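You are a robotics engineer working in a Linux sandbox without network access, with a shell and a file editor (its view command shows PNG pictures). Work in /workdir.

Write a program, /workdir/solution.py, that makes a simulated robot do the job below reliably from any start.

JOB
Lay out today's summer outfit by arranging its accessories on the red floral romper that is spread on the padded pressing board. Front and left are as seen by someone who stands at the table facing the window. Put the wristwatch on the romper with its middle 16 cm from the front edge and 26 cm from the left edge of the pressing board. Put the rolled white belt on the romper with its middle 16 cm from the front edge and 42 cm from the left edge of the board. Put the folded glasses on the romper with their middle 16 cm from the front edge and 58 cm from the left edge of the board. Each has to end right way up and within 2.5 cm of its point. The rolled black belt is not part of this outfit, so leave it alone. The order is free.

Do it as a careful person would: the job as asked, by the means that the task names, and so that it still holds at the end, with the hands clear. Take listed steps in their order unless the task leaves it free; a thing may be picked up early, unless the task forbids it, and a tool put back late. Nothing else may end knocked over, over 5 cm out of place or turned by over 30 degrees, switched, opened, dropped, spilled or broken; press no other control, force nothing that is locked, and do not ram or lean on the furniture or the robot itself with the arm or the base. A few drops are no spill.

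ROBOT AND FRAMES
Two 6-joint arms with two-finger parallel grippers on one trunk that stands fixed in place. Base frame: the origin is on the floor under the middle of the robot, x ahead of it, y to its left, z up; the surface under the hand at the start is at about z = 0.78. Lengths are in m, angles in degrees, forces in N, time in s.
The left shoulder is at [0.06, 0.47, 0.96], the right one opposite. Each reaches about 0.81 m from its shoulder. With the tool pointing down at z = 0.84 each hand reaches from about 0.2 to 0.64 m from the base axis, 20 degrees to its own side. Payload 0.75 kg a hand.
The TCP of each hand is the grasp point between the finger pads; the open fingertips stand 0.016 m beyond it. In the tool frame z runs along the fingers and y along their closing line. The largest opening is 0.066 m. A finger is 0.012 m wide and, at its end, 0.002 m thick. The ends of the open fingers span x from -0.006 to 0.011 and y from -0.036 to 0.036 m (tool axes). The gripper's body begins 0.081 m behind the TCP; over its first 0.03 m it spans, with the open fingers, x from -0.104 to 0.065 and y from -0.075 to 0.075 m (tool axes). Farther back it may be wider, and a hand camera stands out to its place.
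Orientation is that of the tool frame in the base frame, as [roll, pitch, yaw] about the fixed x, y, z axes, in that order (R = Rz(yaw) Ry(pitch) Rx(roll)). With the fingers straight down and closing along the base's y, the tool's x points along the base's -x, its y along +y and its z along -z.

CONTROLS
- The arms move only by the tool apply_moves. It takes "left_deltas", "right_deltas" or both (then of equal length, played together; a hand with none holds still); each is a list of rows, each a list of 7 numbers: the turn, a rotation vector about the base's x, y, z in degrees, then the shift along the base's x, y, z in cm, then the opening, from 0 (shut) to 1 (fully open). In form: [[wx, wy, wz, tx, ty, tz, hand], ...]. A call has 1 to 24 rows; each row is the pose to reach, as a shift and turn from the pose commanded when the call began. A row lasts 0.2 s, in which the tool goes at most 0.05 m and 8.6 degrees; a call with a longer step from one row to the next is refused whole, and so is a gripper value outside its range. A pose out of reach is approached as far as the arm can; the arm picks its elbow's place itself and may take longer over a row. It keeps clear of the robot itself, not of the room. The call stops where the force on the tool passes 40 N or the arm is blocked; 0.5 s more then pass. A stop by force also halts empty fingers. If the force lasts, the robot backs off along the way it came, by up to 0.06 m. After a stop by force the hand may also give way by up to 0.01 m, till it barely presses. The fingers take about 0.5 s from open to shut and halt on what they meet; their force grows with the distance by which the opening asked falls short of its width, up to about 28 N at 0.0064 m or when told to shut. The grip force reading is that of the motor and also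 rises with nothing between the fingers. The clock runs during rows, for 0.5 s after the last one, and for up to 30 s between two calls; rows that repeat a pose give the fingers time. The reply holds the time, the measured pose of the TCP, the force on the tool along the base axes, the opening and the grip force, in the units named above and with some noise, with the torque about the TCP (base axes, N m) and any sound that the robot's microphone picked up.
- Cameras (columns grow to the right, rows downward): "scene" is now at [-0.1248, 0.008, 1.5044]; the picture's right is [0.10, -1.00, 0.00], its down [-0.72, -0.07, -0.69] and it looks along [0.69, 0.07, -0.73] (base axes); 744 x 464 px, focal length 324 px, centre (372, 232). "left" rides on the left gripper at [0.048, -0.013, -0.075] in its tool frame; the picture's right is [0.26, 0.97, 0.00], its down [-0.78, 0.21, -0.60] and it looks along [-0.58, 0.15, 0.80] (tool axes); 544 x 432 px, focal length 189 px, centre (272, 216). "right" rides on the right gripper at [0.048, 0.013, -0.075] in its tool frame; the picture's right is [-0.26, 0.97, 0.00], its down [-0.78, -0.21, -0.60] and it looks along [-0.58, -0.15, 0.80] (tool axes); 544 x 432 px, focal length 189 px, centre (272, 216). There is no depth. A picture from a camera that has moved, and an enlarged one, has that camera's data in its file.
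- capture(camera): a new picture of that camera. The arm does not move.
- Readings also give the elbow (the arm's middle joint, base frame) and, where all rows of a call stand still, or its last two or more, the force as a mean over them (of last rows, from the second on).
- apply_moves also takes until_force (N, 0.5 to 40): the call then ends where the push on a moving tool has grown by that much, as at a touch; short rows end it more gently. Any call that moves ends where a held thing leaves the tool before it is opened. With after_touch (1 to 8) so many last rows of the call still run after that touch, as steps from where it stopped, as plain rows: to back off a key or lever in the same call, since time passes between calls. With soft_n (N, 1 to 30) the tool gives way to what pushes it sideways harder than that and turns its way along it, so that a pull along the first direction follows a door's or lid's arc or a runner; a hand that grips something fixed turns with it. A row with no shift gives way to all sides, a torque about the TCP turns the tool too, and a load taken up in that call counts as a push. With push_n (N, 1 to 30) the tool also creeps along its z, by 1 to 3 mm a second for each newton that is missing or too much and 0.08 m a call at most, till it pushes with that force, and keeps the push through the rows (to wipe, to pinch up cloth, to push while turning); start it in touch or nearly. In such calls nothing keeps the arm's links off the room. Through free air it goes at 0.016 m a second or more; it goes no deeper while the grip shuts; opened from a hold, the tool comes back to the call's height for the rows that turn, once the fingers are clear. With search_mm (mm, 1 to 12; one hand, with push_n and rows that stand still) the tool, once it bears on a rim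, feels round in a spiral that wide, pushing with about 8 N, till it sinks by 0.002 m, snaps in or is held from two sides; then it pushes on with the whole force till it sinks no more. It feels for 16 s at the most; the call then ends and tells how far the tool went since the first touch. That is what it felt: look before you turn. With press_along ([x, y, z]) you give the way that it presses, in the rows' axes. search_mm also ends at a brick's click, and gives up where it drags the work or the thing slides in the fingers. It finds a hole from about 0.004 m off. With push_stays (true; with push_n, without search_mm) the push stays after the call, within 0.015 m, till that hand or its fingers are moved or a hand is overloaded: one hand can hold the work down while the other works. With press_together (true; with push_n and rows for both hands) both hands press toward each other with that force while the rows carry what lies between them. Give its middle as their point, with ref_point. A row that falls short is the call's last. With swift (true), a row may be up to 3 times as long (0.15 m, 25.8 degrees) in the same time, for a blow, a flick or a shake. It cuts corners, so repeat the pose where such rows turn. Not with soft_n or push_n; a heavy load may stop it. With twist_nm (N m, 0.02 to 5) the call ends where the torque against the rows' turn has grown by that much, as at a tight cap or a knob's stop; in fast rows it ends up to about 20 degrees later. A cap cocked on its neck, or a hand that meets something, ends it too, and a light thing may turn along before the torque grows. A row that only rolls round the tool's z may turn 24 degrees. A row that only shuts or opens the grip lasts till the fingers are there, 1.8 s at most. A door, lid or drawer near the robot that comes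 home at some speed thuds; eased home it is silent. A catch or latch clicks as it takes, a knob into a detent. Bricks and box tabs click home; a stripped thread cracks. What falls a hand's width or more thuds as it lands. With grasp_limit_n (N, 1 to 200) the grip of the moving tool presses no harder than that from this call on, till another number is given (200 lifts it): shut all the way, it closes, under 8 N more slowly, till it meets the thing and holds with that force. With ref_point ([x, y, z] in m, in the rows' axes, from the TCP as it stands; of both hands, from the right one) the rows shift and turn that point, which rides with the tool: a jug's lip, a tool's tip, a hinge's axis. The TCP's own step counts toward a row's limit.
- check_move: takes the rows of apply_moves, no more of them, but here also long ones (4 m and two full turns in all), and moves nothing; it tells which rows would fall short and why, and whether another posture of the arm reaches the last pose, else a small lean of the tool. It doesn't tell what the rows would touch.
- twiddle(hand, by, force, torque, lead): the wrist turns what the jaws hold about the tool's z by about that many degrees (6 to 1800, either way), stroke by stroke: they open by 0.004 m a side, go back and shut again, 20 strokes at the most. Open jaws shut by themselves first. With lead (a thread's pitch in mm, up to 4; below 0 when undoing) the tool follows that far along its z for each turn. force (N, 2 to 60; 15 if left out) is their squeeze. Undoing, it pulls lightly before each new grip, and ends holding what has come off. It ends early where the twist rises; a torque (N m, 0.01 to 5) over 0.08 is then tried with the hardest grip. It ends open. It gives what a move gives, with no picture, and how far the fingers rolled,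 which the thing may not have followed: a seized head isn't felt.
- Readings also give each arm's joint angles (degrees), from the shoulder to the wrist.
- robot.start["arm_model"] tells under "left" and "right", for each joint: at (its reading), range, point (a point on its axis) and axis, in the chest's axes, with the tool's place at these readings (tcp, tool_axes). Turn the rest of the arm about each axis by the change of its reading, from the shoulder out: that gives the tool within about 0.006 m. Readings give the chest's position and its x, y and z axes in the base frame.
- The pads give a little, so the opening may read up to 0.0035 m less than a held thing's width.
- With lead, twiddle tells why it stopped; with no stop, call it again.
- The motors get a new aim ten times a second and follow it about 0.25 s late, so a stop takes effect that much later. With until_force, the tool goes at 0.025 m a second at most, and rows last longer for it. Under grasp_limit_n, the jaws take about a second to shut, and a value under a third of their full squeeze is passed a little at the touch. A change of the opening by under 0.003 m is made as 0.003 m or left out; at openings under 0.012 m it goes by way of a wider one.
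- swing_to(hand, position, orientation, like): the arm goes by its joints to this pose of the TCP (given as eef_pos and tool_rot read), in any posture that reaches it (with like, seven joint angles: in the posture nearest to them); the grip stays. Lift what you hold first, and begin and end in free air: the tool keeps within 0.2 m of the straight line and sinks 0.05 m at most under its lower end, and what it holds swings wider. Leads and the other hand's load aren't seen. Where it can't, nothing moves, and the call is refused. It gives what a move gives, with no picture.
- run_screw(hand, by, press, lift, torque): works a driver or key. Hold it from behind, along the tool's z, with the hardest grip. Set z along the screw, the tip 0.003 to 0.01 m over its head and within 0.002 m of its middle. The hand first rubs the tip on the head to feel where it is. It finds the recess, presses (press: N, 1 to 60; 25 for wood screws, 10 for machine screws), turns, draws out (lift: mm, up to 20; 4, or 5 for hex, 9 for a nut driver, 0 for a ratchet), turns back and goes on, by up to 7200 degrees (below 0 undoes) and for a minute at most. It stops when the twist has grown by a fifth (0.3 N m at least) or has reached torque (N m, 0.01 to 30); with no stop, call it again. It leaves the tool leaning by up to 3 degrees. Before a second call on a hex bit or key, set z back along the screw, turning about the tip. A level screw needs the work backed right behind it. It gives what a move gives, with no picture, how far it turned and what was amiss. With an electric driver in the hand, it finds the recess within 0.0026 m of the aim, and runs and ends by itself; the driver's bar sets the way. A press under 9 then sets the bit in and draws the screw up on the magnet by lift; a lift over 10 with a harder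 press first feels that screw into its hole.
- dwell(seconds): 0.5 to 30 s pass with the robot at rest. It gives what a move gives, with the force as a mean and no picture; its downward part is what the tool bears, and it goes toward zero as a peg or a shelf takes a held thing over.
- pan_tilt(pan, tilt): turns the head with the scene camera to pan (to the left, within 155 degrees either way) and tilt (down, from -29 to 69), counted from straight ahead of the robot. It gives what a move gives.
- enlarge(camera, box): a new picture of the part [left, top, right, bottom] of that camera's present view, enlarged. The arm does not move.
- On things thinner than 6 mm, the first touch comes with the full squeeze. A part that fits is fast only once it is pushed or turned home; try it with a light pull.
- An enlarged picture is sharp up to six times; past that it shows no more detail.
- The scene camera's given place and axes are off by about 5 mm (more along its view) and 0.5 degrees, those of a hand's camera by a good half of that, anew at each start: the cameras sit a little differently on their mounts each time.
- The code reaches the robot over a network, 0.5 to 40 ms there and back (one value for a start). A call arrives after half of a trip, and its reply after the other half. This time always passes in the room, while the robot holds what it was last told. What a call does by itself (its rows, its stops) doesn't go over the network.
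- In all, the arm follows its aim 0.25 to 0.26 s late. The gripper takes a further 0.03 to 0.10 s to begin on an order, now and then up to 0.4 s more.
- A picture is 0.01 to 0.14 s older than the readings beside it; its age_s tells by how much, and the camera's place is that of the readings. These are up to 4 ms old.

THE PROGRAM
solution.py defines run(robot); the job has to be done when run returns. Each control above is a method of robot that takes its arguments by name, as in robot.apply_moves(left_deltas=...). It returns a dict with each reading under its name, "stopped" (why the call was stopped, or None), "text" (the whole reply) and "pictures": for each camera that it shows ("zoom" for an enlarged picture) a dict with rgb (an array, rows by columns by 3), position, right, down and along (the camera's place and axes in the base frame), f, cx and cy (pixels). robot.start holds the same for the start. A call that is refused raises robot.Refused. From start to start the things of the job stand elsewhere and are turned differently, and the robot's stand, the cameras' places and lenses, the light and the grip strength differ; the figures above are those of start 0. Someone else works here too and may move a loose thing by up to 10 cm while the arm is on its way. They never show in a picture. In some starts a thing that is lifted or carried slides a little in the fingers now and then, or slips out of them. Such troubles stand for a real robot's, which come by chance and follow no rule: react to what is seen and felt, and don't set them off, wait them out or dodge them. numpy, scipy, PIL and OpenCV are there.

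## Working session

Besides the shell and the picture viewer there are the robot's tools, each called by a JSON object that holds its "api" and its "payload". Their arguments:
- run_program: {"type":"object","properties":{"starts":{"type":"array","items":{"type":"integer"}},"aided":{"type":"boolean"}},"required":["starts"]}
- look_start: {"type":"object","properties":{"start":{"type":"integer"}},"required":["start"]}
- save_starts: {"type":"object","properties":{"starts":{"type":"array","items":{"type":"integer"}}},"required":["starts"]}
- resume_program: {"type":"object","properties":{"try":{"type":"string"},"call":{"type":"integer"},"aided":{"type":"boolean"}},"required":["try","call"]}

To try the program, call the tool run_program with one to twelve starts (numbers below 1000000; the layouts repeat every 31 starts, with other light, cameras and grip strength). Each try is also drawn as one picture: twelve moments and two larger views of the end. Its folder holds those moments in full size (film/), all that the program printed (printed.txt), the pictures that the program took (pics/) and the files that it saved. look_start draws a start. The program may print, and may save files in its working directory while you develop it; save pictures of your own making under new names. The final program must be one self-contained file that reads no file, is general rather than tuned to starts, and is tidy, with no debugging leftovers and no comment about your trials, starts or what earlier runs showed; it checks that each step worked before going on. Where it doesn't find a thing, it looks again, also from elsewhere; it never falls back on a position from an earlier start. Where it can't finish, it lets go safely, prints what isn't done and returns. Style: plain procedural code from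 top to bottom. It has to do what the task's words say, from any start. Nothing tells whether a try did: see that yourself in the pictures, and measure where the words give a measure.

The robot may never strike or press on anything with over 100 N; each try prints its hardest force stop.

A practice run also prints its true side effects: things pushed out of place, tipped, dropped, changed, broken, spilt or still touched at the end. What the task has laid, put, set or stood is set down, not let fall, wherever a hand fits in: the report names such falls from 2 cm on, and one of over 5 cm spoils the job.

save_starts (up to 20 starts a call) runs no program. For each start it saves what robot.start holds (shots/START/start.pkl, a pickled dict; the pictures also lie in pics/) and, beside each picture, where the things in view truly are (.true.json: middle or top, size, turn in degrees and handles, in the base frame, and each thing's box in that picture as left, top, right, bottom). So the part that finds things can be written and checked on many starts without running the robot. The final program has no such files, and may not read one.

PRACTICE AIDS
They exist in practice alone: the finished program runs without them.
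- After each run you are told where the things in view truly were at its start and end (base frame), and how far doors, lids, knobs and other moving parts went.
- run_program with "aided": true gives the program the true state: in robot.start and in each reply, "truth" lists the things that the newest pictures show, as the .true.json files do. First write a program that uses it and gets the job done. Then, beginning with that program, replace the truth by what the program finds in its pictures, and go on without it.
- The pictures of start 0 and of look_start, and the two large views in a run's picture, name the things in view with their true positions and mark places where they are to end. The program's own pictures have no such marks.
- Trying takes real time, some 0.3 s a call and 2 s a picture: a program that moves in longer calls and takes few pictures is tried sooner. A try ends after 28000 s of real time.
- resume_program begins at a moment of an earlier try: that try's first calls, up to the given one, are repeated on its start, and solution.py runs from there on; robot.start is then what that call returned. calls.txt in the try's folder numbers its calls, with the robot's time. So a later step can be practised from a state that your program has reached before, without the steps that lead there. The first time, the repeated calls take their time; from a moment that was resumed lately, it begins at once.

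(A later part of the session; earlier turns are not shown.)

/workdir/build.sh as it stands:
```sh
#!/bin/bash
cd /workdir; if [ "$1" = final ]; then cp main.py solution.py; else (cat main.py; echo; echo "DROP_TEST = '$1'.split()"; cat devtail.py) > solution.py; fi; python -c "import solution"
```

View /workdir/runs/017_start22/film.png

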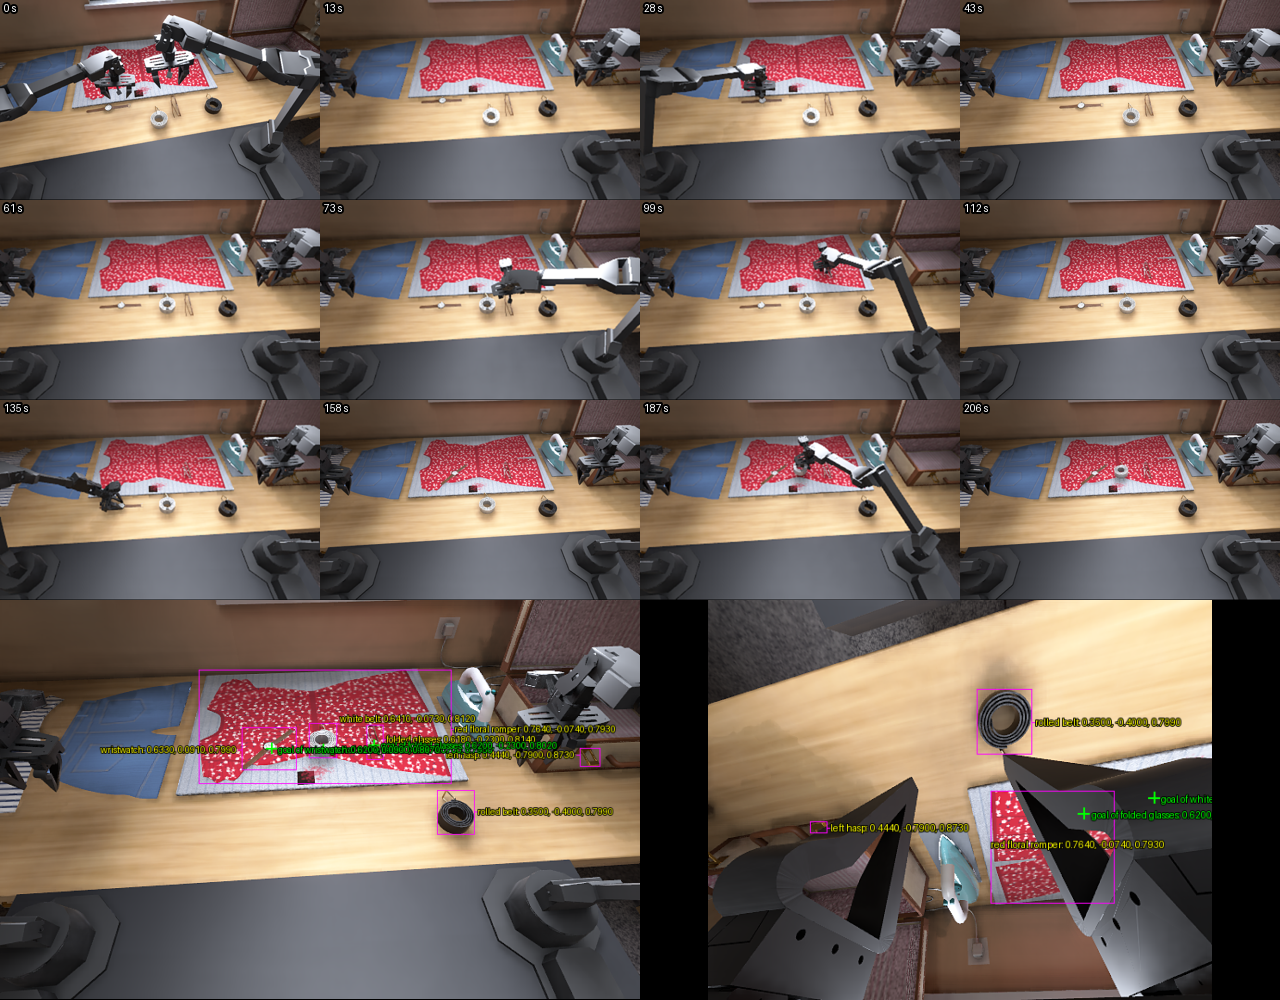

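View /workdir/runs/017_start23/film.png

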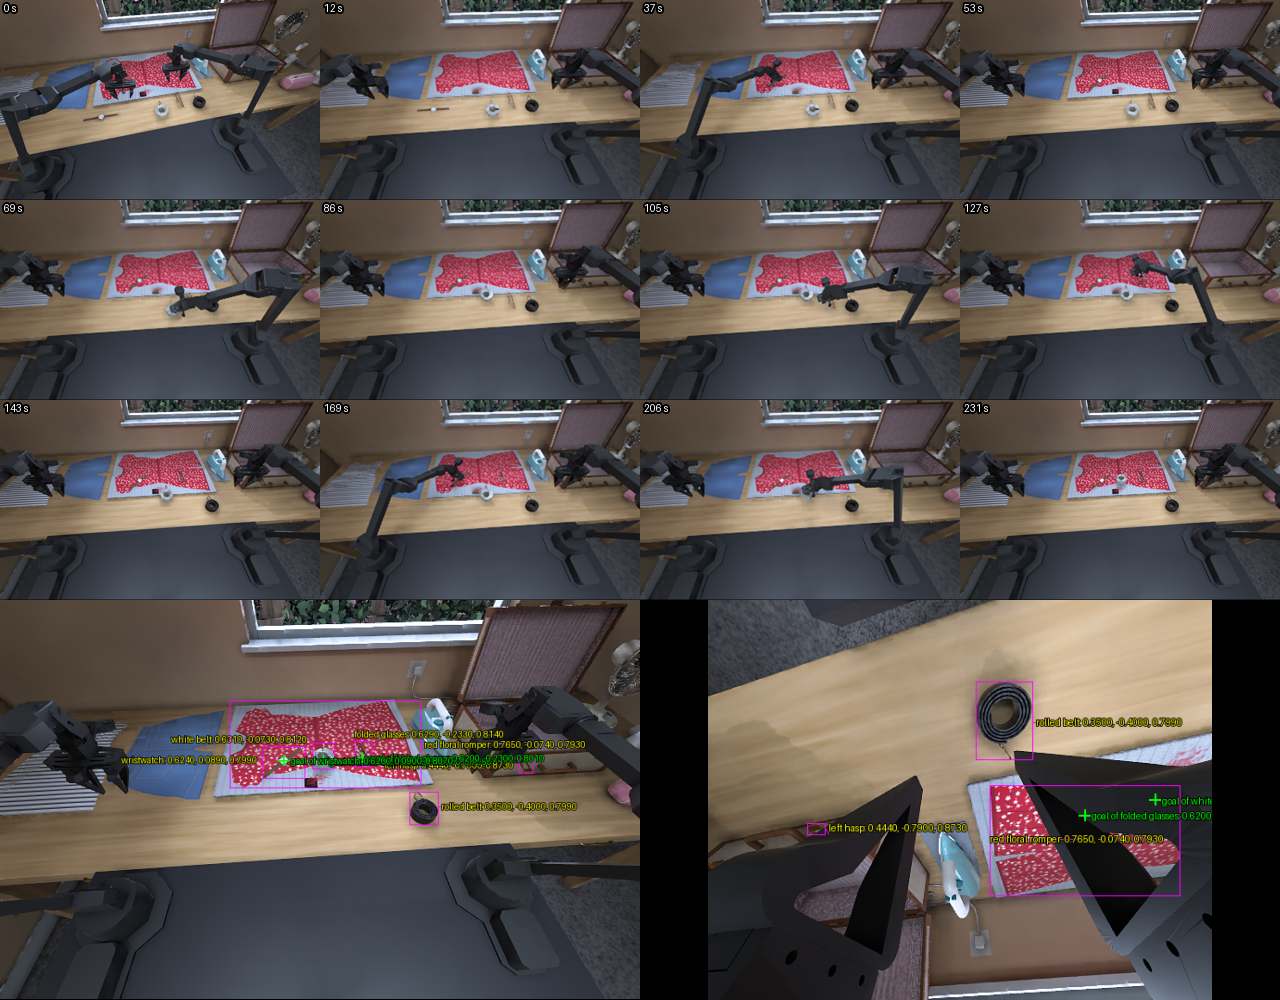

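View /workdir/runs/017_start26/film.png

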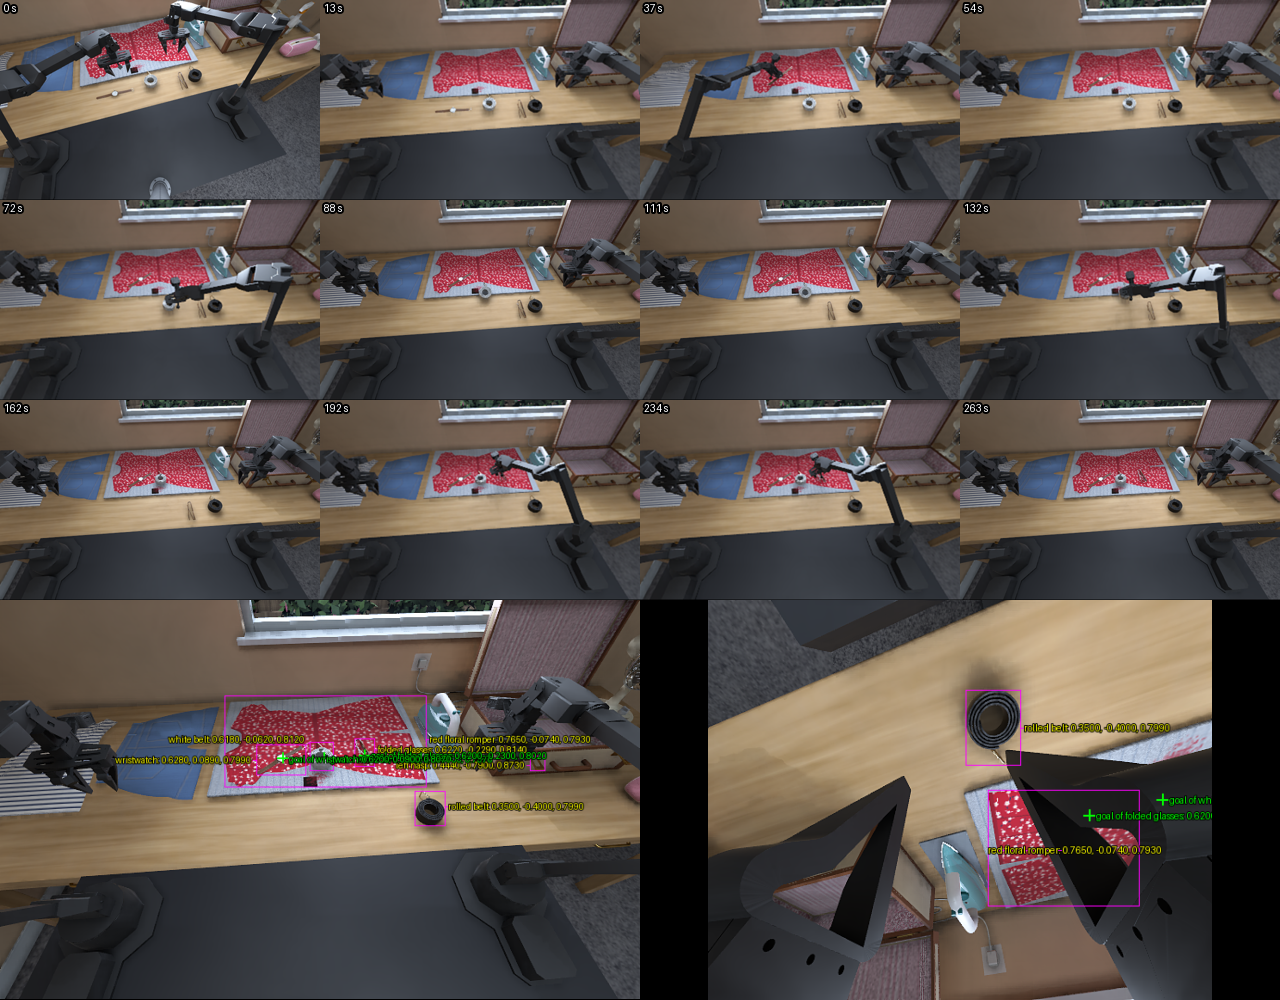

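View /workdir/runs/017_start29/film.png

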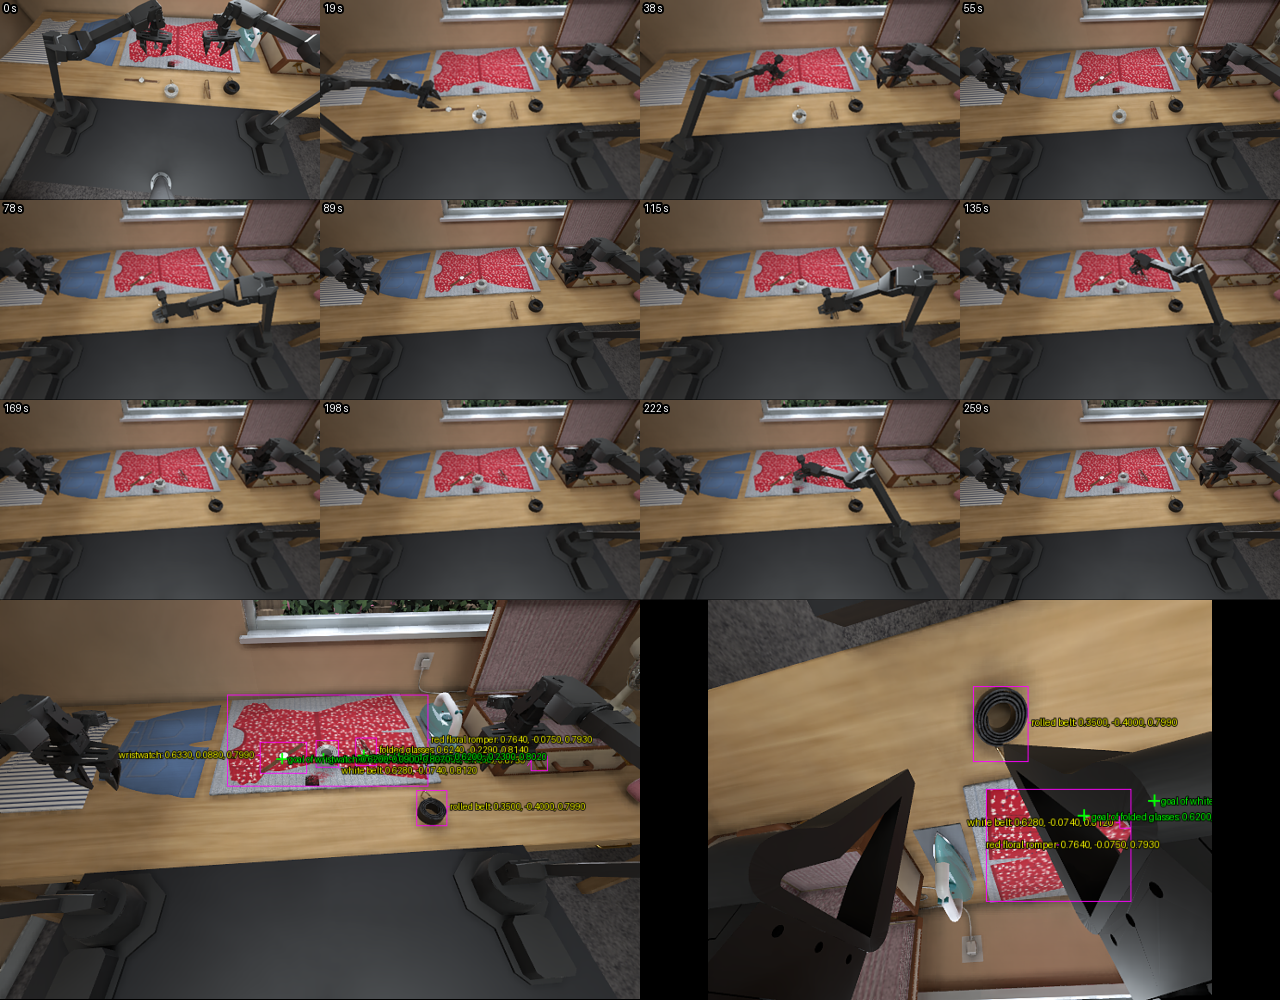

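```bash
cd /workdir && for s in 21 22 23 24 25 26 27 28 29 30; do echo "== $s"; awk '{k=$4; if (k=="apply_moves") k="m"; else if (k=="enlarge") k="e"; else if (k=="check_move") k="C"; else if (k=="capture") k=""; else if (k=="pan_tilt") k="\n  ["$1"@"$2"] "; printf "%s", k}' runs/017_start$s/calls.txt; echo; grep -v -E "^[0-9]+ [0-9.]+ s [a-z_]+$" runs/017_start$s/calls.txt | cut -c1-200; done; ls runs/017_start26/pics | head -8; ls runs/017_start26/film
```

```text
== 21
emeeme
  [7@6.5] eeeeeeCmmemmmemmemmmmmmemmmmmmmmmmmmmmmmmmmmmmm
  [56@57.0] eeeeCmmemmmemmmmmmemmmmmmmmmmmmmmmmmmmmmm
  [99@106.6] eeeeCmmememmmmmmmmmmemmmmmmmmmmmmmmmmmmmmmmm
  [145@152.6] eeee
== 22
emeeme
  [7@6.8] eeeeeemmemmmemmmemmmmmmmmmmmmmmmmmm
  [44@42.9] eeeeCmmememm
  [58@60.9] eeeeeeeCmmemmmemmmmmmmmmemmmmmmmmmmmmmmmmmmmmmmmm
  [109@112.5] eeeeCmmemmemmemmmmmmemmmmmmmmmmmmmmmmmmmmmmm
  [155@158.0] eeeeCmmemmmemmmemmmmmmmemmmmmmmmmmmmmmmmmmm
  [200@201.8] eeee
== 23
emeeme
  [7@6.3] eeeeeeCmmememmmemmmmmmmemmmmmmmmmmmmmmmmmmmm
  [53@52.6] eeeeCmmemmemmmememmmmmmmemmmmmm
  [86@87.4] eeeeeeeCmmemmmemmmemmmmmmmmmmmmmemmmmmmmmmmmmmmmmmmmmmmmm
  [145@143.2] eeeeCmmemmememmmmmmemmmmmmmmmmmmmmmmmmmmmmmmm
  [192@185.6] eeeeCmmemmmemmmmmemmmmmmmmmmmmmmmmmmmmmm
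  [234@227.2] eeee
== 24
emeeme
  [7@6.6] eeeeeeCCmmemmemmmmmmemmmmmmmmmmmmmmmmmmmmmm
  [52@52.4] eeeeCmmemmmemmmmmmemmmmmmmmmmmmmmmmmmm
  [92@100.1] eeeeCmmemmmemmmmmmmmmmmemmmmmmmmmmmmmmmmmmmmmmm
  [141@148.8] eeee
== 25
emeeme
  [7@6.4] eeeeeeCmmemmmemmmmmmmemmmmmmmmmmmmmmmmmmmmmm
  [53@53.8] eeeeCmmemmmemmmemmmmmmemmmmmmmmmmmmmmmmmmmmmmm
  [101@102.6] eeeeCmmememmmemmmmmmmmmmmemmmmmmmmmmmmmmmmmmmmmmmm
  [153@153.1] eeee
== 26
emeeme
  [7@6.6] eeeeeeCmmemmmememmmmmmmemmmmmmmmmmmmmmmmmmmmmmm
  [56@55.5] eeeeCmmemmmememmmmmmemmmmmm
  [85@88.5] eeeeeeeeCmmememm
  [103@110.8] eeeeeeeCmmemmmemmemmmmmmemmmmmmmmmmmmmmmmmmmmmmmmmmmmm
  [159@161.9] eeeeCmmemememmmmmmmmmmmemmmmmmmmmmmmmmmmmmmmmmm
  [208@209.9] eeeeCmmemmemmmemmmmmmmmmmmmmemmmmmmmmmmmmmmmmmmmmmmm
  [262@258.8] eeee
== 27
emeeme
  [7@6.4] eeeeeeCmmemmmemmmmmmemmmmmmmmmmmmmmmmmmmmm
  [51@51.5] eeeeCmmemmemmmmmmemmmmmmmmmmmmmmmmmmmm
  [91@94.9] eeeeCmmemm
  [103@109.1] eeeeCmmememmmmmmmmmmmemmmmmmmmmmmmmmmmmmmmmm
  [149@155.1] eeee
== 28
emeeme
  [7@6.7] eeeeeeCmmemmmemmmmmmemmmmmmmmmmmmmmmmmmmmmm
  [52@53.2] eeeeCmmememmmmmmemmmmmmmmmmmmmmmmmmmm
  [91@101.2] eeeeCmmememmmmmmmmmmemmmmmmmmmmmmmmmmmmmmmmmm
  [138@148.5] eeee
== 29
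emeeme
  [7@6.5] eeeeeeCmmemmemmmemmmmmmemmmmmmmmmmmmmmmmmmmmm
  [54@54.7] eeeeCmmemmmemmmmmmemmmmmm
  [81@88.8] eeeeCmmemmmemmmmmmmmmmemmmmmmmmmmmmmmmmmmmmmmmmm
  [131@140.3] eeeeCmmemmemmmmmemmmmmmm
  [157@168.8] eeeeCmmemmmemmmmmemmmmmmmm
  [185@198.4] eeeeCmmemmmemmmemmemmmmmmmmmmemmmmmmmmmmmmmmmmmmmmmmmmmmmmmmm
  [248@254.4] eeee
== 30
emeeme
  [7@6.5] eeeeeeCmmemmemmmemmmmmmmemmmmmmmmmmmmmmmmmmmmm
  [55@53.7] eeeeCmmemmmemmmemmmmmmmmemmmmmmmmmmmmmmmmmmmmmm
  [104@106.5] eeeeCmmememmmmmmmmmmemmmmmmmmmmmmmmmmmmmmmmmm
  [151@152.7] eeee
000_left.json
000_left.png
000_right.json
000_right.png
000_scene.json
000_scene.png
001_zoom.json
001_zoom.png
00_0s.png
01_13s.png
02_37s.png
03_54s.png
04_72s.png
05_88s.png
06_111s.png
07_132s.png
08_162s.png
09_192s.png
10_234s.png
11_263s.png
```

```bash
cd /workdir && cp solution.py final_v1.py && cat devtail.py && cat brief.sh && ./build.sh
```

```text
# ======== development logging ========
import pickle as _pk, traceback as _tb, time as _time
_LOG = []
_TRUTH = {}
np.set_printoptions(precision=4, suppress=True, linewidth=200)
def _say(s): _LOG.append(dict(kind='txt', s=s))
class _Proxy:
    def __init__(s, r): s.r = r; s.start = r.start; s.Refused = r.Refused; s.n = 0
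    def __getattr__(s, k):
        def f(**kw):
            r = getattr(s.r, k)(**kw); s.n += 1
            for t in r.get('truth') or []: _TRUTH[t['name']] = t
            if k in ('enlarge', 'capture'):
                p = list(r['pictures'].values())[0]; i = sum(e['kind'] == 'pic' for e in _LOG)
                p = dict(p); p['rgb'] = cv2.imencode('.png', p['rgb'])[1]
                _LOG.append(dict(kind='pic', c=kw['camera'], tag=_STACK[-1] if _STACK else '', pic=p, truth=r.get('truth'), alltruth=dict(_TRUTH), mount=dict(MOUNT_ERROR), r={a: b for a, b in READINGS.items() if a not in ('pictures', 'truth')}))
                _say(f'    #{s.n} pic {i} {kw}')
            elif k == 'apply_moves':
                h = 'left' if 'left_deltas' in kw else 'right'; row = np.array(kw[h + '_deltas'][-1])
                d = (np.array(r[h + '_eef_pos']) - READINGS[h + '_eef_pos']) * 1000
                snd = [l for l in r['text'].split('\n') if 'sound' in l or 'short' in l or 'heard' in l]
                _say(f"    #{s.n} t{r['time']:.0f} {h[0]} cmd {np.round(row[3:6]*10,1)} got {np.round(d,1)} at {r[h+'_eef_pos']} F{r[h+'_ft_force']} o {r[h+'_opening']} j6 {r[h+'_joint angles'][5]} {r['stopped'] or ''} {snd or ''}")
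            elif k == 'check_move': _say(f"    #{s.n} check {r['text'][:150]!r}")
            return r
        return f
_STACK = []
_NM = {'watch': 'wristwatch', 'belt': 'white belt', 'glasses': 'folded glasses', 'black belt': 'rolled belt'}
def _true(name):
    t = _TRUTH.get(_NM[name])
    return None if t is None else np.r_[t['centre'][:2], t['foot_top_z'][0], t['yaw'], t['tilt']]
def _vs(name, pose):
    t = _true(name)
    if t is None or pose is None: return ''
    return f"vs true {np.round((placed(KINDS[name]['middle'], pose) - t[:3]) * 1000, 1)} yaw {(pose[3]-t[3]+180)%360-180:.0f} tilt {t[4]}"
def _wrap(name, show):
    g = globals(); f = g[name]
    def w(*a, **k):
        _STACK.append(name + ' ' + ' '.join(x for x in a if isinstance(x, str) and x != 'scene'))
        if name in ('take', 'set_down', 'lay_out', 'survey', 'withdraw', 'ease_off', 'park'): _say('> ' + _STACK[-1])
        try: r = f(*a, **k)
        finally: _STACK.pop()
        s = show(r, *a, **k)
        if s: _say(f'{name}: {s}')
        return r
    g[name] = w
_M = [0]
def _keep(r, *a): _M[0] = r[0]
def _pose(r, *a, **k): _LOG.append(dict(kind='pose', pose=r, match=_M[0]))
_wrap('fit_thing', _keep)
_wrap('calibrate_hand', lambda r, rb, h: f'{MOUNT_ERROR.get(h)}')
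_wrap('examine', lambda r, rb, c, b, n, s: _pose(r[1]) or f'{n} at {s[:2]} -> {r[2]} m {r[0]:.2f} {r[1]} {_vs(r[2], r[1])}')
_wrap('hand_look', lambda r, rb, h, n, p, **k: _pose(r) or f'{n} m {_M[0]:.2f} {r} change {None if r is None else np.round((r-p)[:4]*[1000,1000,1000,1],1)} {_vs(n, r)}')
_wrap('find_board', lambda r, *a: f'{r} {MOUNT_ERROR}')
_wrap('survey', lambda r, rb, c, b, e: c + ' ' + ' '.join(f'{n} miss {miss(b,n,p)*1000:.0f} {np.round((placed(KINDS[n]["middle"],p)-goal_point(b,n))[:2]*1000)}' for n, p in r.items() if n in FROM_LEFT) + f' missing {[n for n in KINDS if n not in r]}')
def _plan(r, rb, b, th, n, tries):
    if r is None: return 'NONE'
    h, g, e = r; z = g[2].apply(UP); R = tool_at(g, th[n])[1]; x = R.apply((-1, 0, 0))
    body = g[2].apply(hand_body(g[4])) + g[1]; ob = obstacles_for(b, th, n)
    return f'{n} {h} point {g[1]} z {z} az {np.degrees(np.arctan2(x[1],x[0])):.0f} turn {e[3]-th[n][3]:.0f} strain {strain(h,g,th[n]):.2f} {strain(h,g,e):.2f} clear {ob.query(placed(body,th[n]))[0].min()*1000:.0f} {ob.query(placed(body,e))[0].min()*1000:.0f}'
_wrap('make_plan', _plan)
_wrap('slide_watch', lambda r, *a: f'{r}')
_wrap('carrying_height', lambda r, *a: f'{r:.3f}')
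_wrap('creep', lambda r, rb, h, p, *a, **k: f'{r} left {np.round((p - tool_pose(h)[0])*1000,1)}')
_wrap('take', lambda r, rb, h, n, g, *a: 'FAILED' if r is None else f'ok width {READINGS[h+"_opening"]} off {np.round((tool_at(g,r)[0]-tool_pose(h)[0])*1000,1)}')
for _n in ('set_down', 'lay_out', 'withdraw', 'ease_off', 'park'): _wrap(_n, lambda *a, **k: '')
_sd = set_down
def set_down(robot, hand, name, grasp, pose):
    _sd(robot, hand, name, grasp, pose)
    _STACK.append('after ' + name); core = KINDS[name]['body'][np.abs(KINDS[name]['body'][:, 0]) < 0.07]
    picture(robot, hand, around(placed(core, pose), 0.025)); _LOG.append(dict(kind='pose', pose=pose))
    _STACK.pop()
_DROPS = set(DROP_TEST)
if 'steep' in DROP_TEST:
    _gr = grasps
    def grasps(name): return _gr(name)[4::5] if name == 'belt' else _gr(name)
    FROM_LEFT.pop('glasses')
if 'only' in DROP_TEST:
    for _k in list(FROM_LEFT):
        if _k not in DROP_TEST: FROM_LEFT.pop(_k)
if 'blind' in DROP_TEST:
    _sv = survey; _BL = [3]
    def survey(robot, camera, board, expected):
        r = _sv(robot, camera, board, expected)
        if camera == 'scene' and _BL[0]: _BL[0] -= 1; r.pop('watch', None); r.pop('glasses', None)
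        return r
_mv = move; _HELD = [None]
_tk = take
def take(robot, hand, name, *a):
    _HELD[0] = name; return _tk(robot, hand, name, *a)
def move(robot, hand, position, rotation, **k):
    if k.get('within') == 0.003 and _HELD[0] in _DROPS:
        _DROPS.discard(_HELD[0]); here = tool_pose(hand)[0]
        rng = np.random.default_rng([int(abs(robot.start['left_eef_pos'][1]) * 1e4), len(_HELD[0])])
        x = 0.465 + rng.uniform(0.0, 0.04) + (0.02 if _HELD[0] == 'belt' else 0)
        share = max((x - here[0]) / (position[0] - here[0]), 0.1); n = max(int(share * np.linalg.norm(position - here) / 0.02), 2)
        rows = rows_to(hand, position, rotation, np.arange(1, n + 1) / n * share)
        for r in rows[-1:]: r[6] = 0.8
        READINGS.update(robot.apply_moves(**{hand + '_deltas': rows + [rows[-1]]}))
        _say(f'DROP {_HELD[0]} at {x:.3f}'); h, f = tool_pose(hand); _mv(robot, hand, h + 0.04 * UP, f); set_jaws(robot, hand, 0.0); return False
    return _mv(robot, hand, position, rotation, **k)
_run = run
def run(robot):
    p = _Proxy(robot)
    try: _run(p)
    except Exception: _say(_tb.format_exc()); print(_tb.format_exc()[-600:])
    finally:
        _pk.dump(_LOG, open('log.pkl', 'wb'))
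        open('log.txt', 'w').write('\n'.join(e['s'] for e in _LOG if e['kind'] == 'txt') + '\n')
        S = [e['s'] for e in _LOG if e['kind'] == 'txt']
        print('takes', sum(s.startswith('take:') for s in S), 'failed', sum(s == 'take: FAILED' for s in S), [s for s in S if s.startswith('survey:')][-1:])
grep -v '^    #\|^examine\|^> \|^carrying\|^calib' runs/$1/log.txt | cut -c1-${2:-170}
```

{"api": "run_program", "payload": {"starts": [22,23,24,25,26,27,29], "aided": true}}

```text
start 22: the program ran to its end; ended at 183 s after 179 calls; force stops 0; side effects: none; picture: runs/018_start22/film.png
truly, at the start (base frame, m): white belt middle [0.317, -0.098, 0.799], turned 0.0 degrees; red floral romper middle [0.765, -0.074, 0.793], its own corners [[0.477, -0.44, 0.793], [1.052, -0.439, 0.793], [1.005, 0.283, 0.793], [0.526, 0.283, 0.793]], 100% lying open; folded glasses middle [0.365, -0.196, 0.801], turned 0.0 degrees; wristwatch middle [0.432, 0.155, 0.785], turned 90.0 degrees; rolled belt middle [0.35, -0.4, 0.799], turned 0.0 degrees
truly, at the end (base frame, m): white belt middle [0.635, -0.071, 0.812], turned -4.0 degrees; red floral romper middle [0.765, -0.074, 0.793], its own corners [[0.477, -0.44, 0.793], [1.052, -0.439, 0.793], [1.005, 0.283, 0.793], [0.526, 0.283, 0.793]], 100% lying open; folded glasses middle [0.62, -0.236, 0.814], turned 17.0 degrees; wristwatch middle [0.635, 0.089, 0.799], turned 139.0 degrees; rolled belt middle [0.35, -0.4, 0.799], turned 0.0 degrees; left hasp middle [0.444, -0.79, 0.873], turned to 100.0 degrees (shut 0.0, open 100.0)
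truly, parts that move: left hasp turns from 0 (shut) to 100 (open) degrees: 100 at the start, 100 to 100 on the way, 100 at the end; left table drawer slides from 0 (shut) to 340 (open) mm: 0 at the start, 0 to 0 on the way, 0 at the end; iron heat dial turns from 0 (shut) to 270 (open) degrees: 0 at the start, 0 to 0 on the way, 0 at the end
takes 3 failed 0 ['survey: scene watch miss 8 [ 8. -2.] belt miss 8 [ 7. -3.] glasses miss 10 [-5. -9.] missing []']

start 23: the program ran to its end; ended at 218 s after 203 calls; force stops 0; side effects: none; picture: runs/018_start23/film.png
truly, at the start (base frame, m): white belt middle [0.333, -0.122, 0.799], turned 0.0 degrees; red floral romper middle [0.765, -0.074, 0.793], its own corners [[0.477, -0.44, 0.793], [1.052, -0.439, 0.793], [1.005, 0.283, 0.793], [0.526, 0.283, 0.793]], 100% lying open; folded glasses middle [0.383, -0.264, 0.801], turned 0.0 degrees; wristwatch middle [0.364, 0.281, 0.785], turned 90.0 degrees; rolled belt middle [0.35, -0.4, 0.799], turned 0.0 degrees
truly, at the end (base frame, m): white belt middle [0.628, -0.074, 0.812], turned 13.0 degrees; red floral romper middle [0.765, -0.074, 0.793], its own corners [[0.477, -0.439, 0.793], [1.052, -0.439, 0.793], [1.004, 0.282, 0.793], [0.525, 0.282, 0.793]], 100% lying open; folded glasses middle [0.628, -0.233, 0.814], turned 14.0 degrees; wristwatch middle [0.623, 0.103, 0.799], turned 123.0 degrees; rolled belt middle [0.35, -0.4, 0.799], turned 0.0 degrees; left hasp middle [0.444, -0.79, 0.873], turned to 100.0 degrees (shut 0.0, open 100.0)
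truly, parts that move: left hasp turns from 0 (shut) to 100 (open) degrees: 100 at the start, 100 to 100 on the way, 100 at the end; left table drawer slides from 0 (shut) to 340 (open) mm: 0 at the start, 0 to 0 on the way, 0 at the end; iron heat dial turns from 0 (shut) to 270 (open) degrees: 0 at the start, 0 to 0 on the way, 0 at the end
takes 5 failed 1 ['survey: scene watch miss 14 [-5. 13.] belt miss 3 [ 1. -3.] glasses miss 5 [ 2. -5.] missing []']

start 24: the program ran to its end; ended at 286 s after 282 calls; force stops 1, the hardest at 40 N; side effects: none; picture: runs/018_start24/film.png
truly, at the start (base frame, m): white belt middle [0.39, -0.031, 0.799], turned 0.0 degrees; red floral romper middle [0.765, -0.074, 0.793], its own corners [[0.477, -0.44, 0.793], [1.052, -0.439, 0.793], [1.005, 0.283, 0.793], [0.526, 0.283, 0.793]], 100% lying open; folded glasses middle [0.296, -0.17, 0.801], turned 0.0 degrees; wristwatch middle [0.284, 0.071, 0.785], turned 90.0 degrees; rolled belt middle [0.35, -0.4, 0.799], turned 0.0 degrees
truly, at the end (base frame, m): white belt middle [0.632, -0.075, 0.812], turned 64.0 degrees; red floral romper middle [0.761, -0.074, 0.793], its own corners [[0.477, -0.438, 0.793], [1.051, -0.438, 0.793], [0.994, 0.283, 0.793], [0.518, 0.278, 0.793]], 100% lying open; folded glasses middle [0.622, -0.23, 0.814], turned 18.0 degrees; wristwatch middle [0.633, 0.088, 0.799], turned 136.0 degrees; rolled belt middle [0.35, -0.4, 0.799], turned 0.0 degrees; left hasp middle [0.444, -0.79, 0.873], turned to 100.0 degrees (shut 0.0, open 100.0)
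truly, parts that move: left hasp turns from 0 (shut) to 100 (open) degrees: 100 at the start, 100 to 100 on the way, 100 at the end; left table drawer slides from 0 (shut) to 340 (open) mm: 0 at the start, 0 to 0 on the way, 0 at the end; iron heat dial turns from 0 (shut) to 270 (open) degrees: 0 at the start, 0 to 0 on the way, 0 at the end
takes 6 failed 1 ['survey: scene watch miss 5 [ 4. -3.] belt miss 4 [ 2. -4.] glasses miss 5 [-4. -3.] missing []']

start 25: the program ran to its end; ended at 165 s after 160 calls; force stops 0; side effects: none; picture: runs/018_start25/film.png
truly, at the start (base frame, m): white belt middle [0.292, -0.067, 0.799], turned 0.0 degrees; red floral romper middle [0.765, -0.074, 0.793], its own corners [[0.477, -0.44, 0.793], [1.052, -0.439, 0.793], [1.005, 0.283, 0.793], [0.526, 0.283, 0.793]], 100% lying open; folded glasses middle [0.34, -0.235, 0.801], turned 0.0 degrees; wristwatch middle [0.298, 0.2, 0.785], turned 90.0 degrees; rolled belt middle [0.35, -0.4, 0.799], turned 0.0 degrees
truly, at the end (base frame, m): white belt middle [0.627, -0.072, 0.812], turned -6.0 degrees; red floral romper middle [0.764, -0.075, 0.793], its own corners [[0.477, -0.439, 0.793], [1.052, -0.439, 0.793], [1.003, 0.281, 0.793], [0.524, 0.281, 0.793]], 100% lying open; folded glasses middle [0.626, -0.228, 0.814], turned 16.0 degrees; wristwatch middle [0.623, 0.088, 0.799], turned 133.0 degrees; rolled belt middle [0.35, -0.4, 0.799], turned 0.0 degrees; left hasp middle [0.444, -0.79, 0.873], turned to 100.0 degrees (shut 0.0, open 100.0)
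truly, parts that move: left table drawer slides from 0 (shut) to 340 (open) mm: 0 at the start, 0 to 0 on the way, 0 at the end; left hasp turns from 0 (shut) to 100 (open) degrees: 100 at the start, 100 to 100 on the way, 100 at the end; iron heat dial turns from 0 (shut) to 270 (open) degrees: 0 at the start, 0 to 0 on the way, 0 at the end
takes 3 failed 0 ['survey: scene watch miss 5 [-4. -3.] belt miss 4 [-1. -3.] glasses miss 1 [ 0. -0.] missing []']

start 26: the program ran to its end; ended at 227 s after 220 calls; force stops 0; side effects: none; picture: runs/018_start26/film.png
truly, at the start (base frame, m): white belt middle [0.387, -0.103, 0.799], turned 0.0 degrees; red floral romper middle [0.765, -0.074, 0.793], its own corners [[0.477, -0.44, 0.793], [1.052, -0.439, 0.793], [1.005, 0.283, 0.793], [0.526, 0.283, 0.793]], 100% lying open; folded glasses middle [0.314, -0.302, 0.801], turned 0.0 degrees; wristwatch middle [0.35, 0.136, 0.785], turned 90.0 degrees; rolled belt middle [0.35, -0.4, 0.799], turned 0.0 degrees
truly, at the end (base frame, m): white belt middle [0.623, -0.06, 0.812], turned -1.0 degrees; red floral romper middle [0.765, -0.074, 0.793], its own corners [[0.477, -0.439, 0.793], [1.052, -0.44, 0.793], [1.004, 0.282, 0.793], [0.526, 0.283, 0.793]], 100% lying open; folded glasses middle [0.616, -0.223, 0.814], turned 15.0 degrees; wristwatch middle [0.63, 0.085, 0.799], turned 131.0 degrees; rolled belt middle [0.35, -0.4, 0.799], turned 0.0 degrees; left hasp middle [0.444, -0.79, 0.873], turned to 100.0 degrees (shut 0.0, open 100.0)
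truly, parts that move: left table drawer slides from 0 (shut) to 340 (open) mm: 0 at the start, 0 to 0 on the way, 0 at the end; left hasp turns from 0 (shut) to 100 (open) degrees: 100 at the start, 100 to 100 on the way, 100 at the end; iron heat dial turns from 0 (shut) to 270 (open) degrees: 0 at the start, 0 to 0 on the way, 0 at the end
takes 5 failed 0 ['survey: scene watch miss 6 [ 4. -4.] belt miss 11 [-5. 10.] glasses miss 11 [-9.  6.] missing []']

start 27: the program ran to its end; ended at 233 s after 210 calls; force stops 0; side effects: none; picture: runs/018_start27/film.png
truly, at the start (base frame, m): white belt middle [0.326, -0.028, 0.799], turned 0.0 degrees; red floral romper middle [0.765, -0.074, 0.793], its own corners [[0.477, -0.44, 0.793], [1.052, -0.439, 0.793], [1.005, 0.283, 0.793], [0.526, 0.283, 0.793]], 100% lying open; folded glasses middle [0.272, -0.269, 0.801], turned 0.0 degrees; wristwatch middle [0.362, 0.244, 0.785], turned 90.0 degrees; rolled belt middle [0.35, -0.4, 0.799], turned 0.0 degrees
truly, at the end (base frame, m): white belt middle [0.621, -0.071, 0.812], turned -4.0 degrees; red floral romper middle [0.764, -0.074, 0.793], its own corners [[0.477, -0.439, 0.793], [1.052, -0.439, 0.793], [1.003, 0.282, 0.793], [0.525, 0.281, 0.793]], 100% lying open; folded glasses middle [0.615, -0.227, 0.814], turned 12.0 degrees; wristwatch middle [0.632, 0.099, 0.799], turned 125.0 degrees; rolled belt middle [0.35, -0.4, 0.799], turned 0.0 degrees; left hasp middle [0.444, -0.79, 0.873], turned to 100.0 degrees (shut 0.0, open 100.0)
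truly, parts that move: left table drawer slides from 0 (shut) to 340 (open) mm: 0 at the start, 0 to 0 on the way, 0 at the end; left hasp turns from 0 (shut) to 100 (open) degrees: 100 at the start, 100 to 100 on the way, 100 at the end; iron heat dial turns from 0 (shut) to 270 (open) degrees: 0 at the start, 0 to 0 on the way, 0 at the end
takes 6 failed 2 ['survey: scene watch miss 12 [ 2. 11.] belt miss 8 [-8.  3.] glasses miss 12 [-11.   4.] missing []']

start 29: the program ran to its end; ended at 163 s after 160 calls; force stops 0; side effects: none; picture: runs/018_start29/film.png
truly, at the start (base frame, m): white belt middle [0.294, -0.025, 0.799], turned 0.0 degrees; red floral romper middle [0.765, -0.074, 0.793], its own corners [[0.477, -0.44, 0.793], [1.052, -0.439, 0.793], [1.005, 0.283, 0.793], [0.526, 0.283, 0.793]], 100% lying open; folded glasses middle [0.305, -0.245, 0.801], turned 0.0 degrees; wristwatch middle [0.353, 0.172, 0.785], turned 90.0 degrees; rolled belt middle [0.35, -0.4, 0.799], turned 0.0 degrees
truly, at the end (base frame, m): white belt middle [0.621, -0.064, 0.812], turned -8.0 degrees; red floral romper middle [0.765, -0.075, 0.793], its own corners [[0.477, -0.44, 0.793], [1.052, -0.439, 0.793], [1.003, 0.282, 0.793], [0.524, 0.278, 0.793]], 100% lying open; folded glasses middle [0.623, -0.231, 0.814], turned 16.0 degrees; wristwatch middle [0.636, 0.087, 0.799], turned 133.0 degrees; rolled belt middle [0.35, -0.4, 0.799], turned 0.0 degrees; left hasp middle [0.444, -0.79, 0.873], turned to 100.0 degrees (shut 0.0, open 100.0)
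truly, parts that move: left table drawer slides from 0 (shut) to 340 (open) mm: 0 at the start, 0 to 0 on the way, 0 at the end; left hasp turns from 0 (shut) to 100 (open) degrees: 100 at the start, 100 to 100 on the way, 100 at the end; iron heat dial turns from 0 (shut) to 270 (open) degrees: 0 at the start, 0 to 0 on the way, 0 at the end
takes 3 failed 0 ['survey: scene watch miss 10 [ 9. -2.] belt miss 10 [-8.  6.] glasses miss 2 [-0. -2.] missing []']
```

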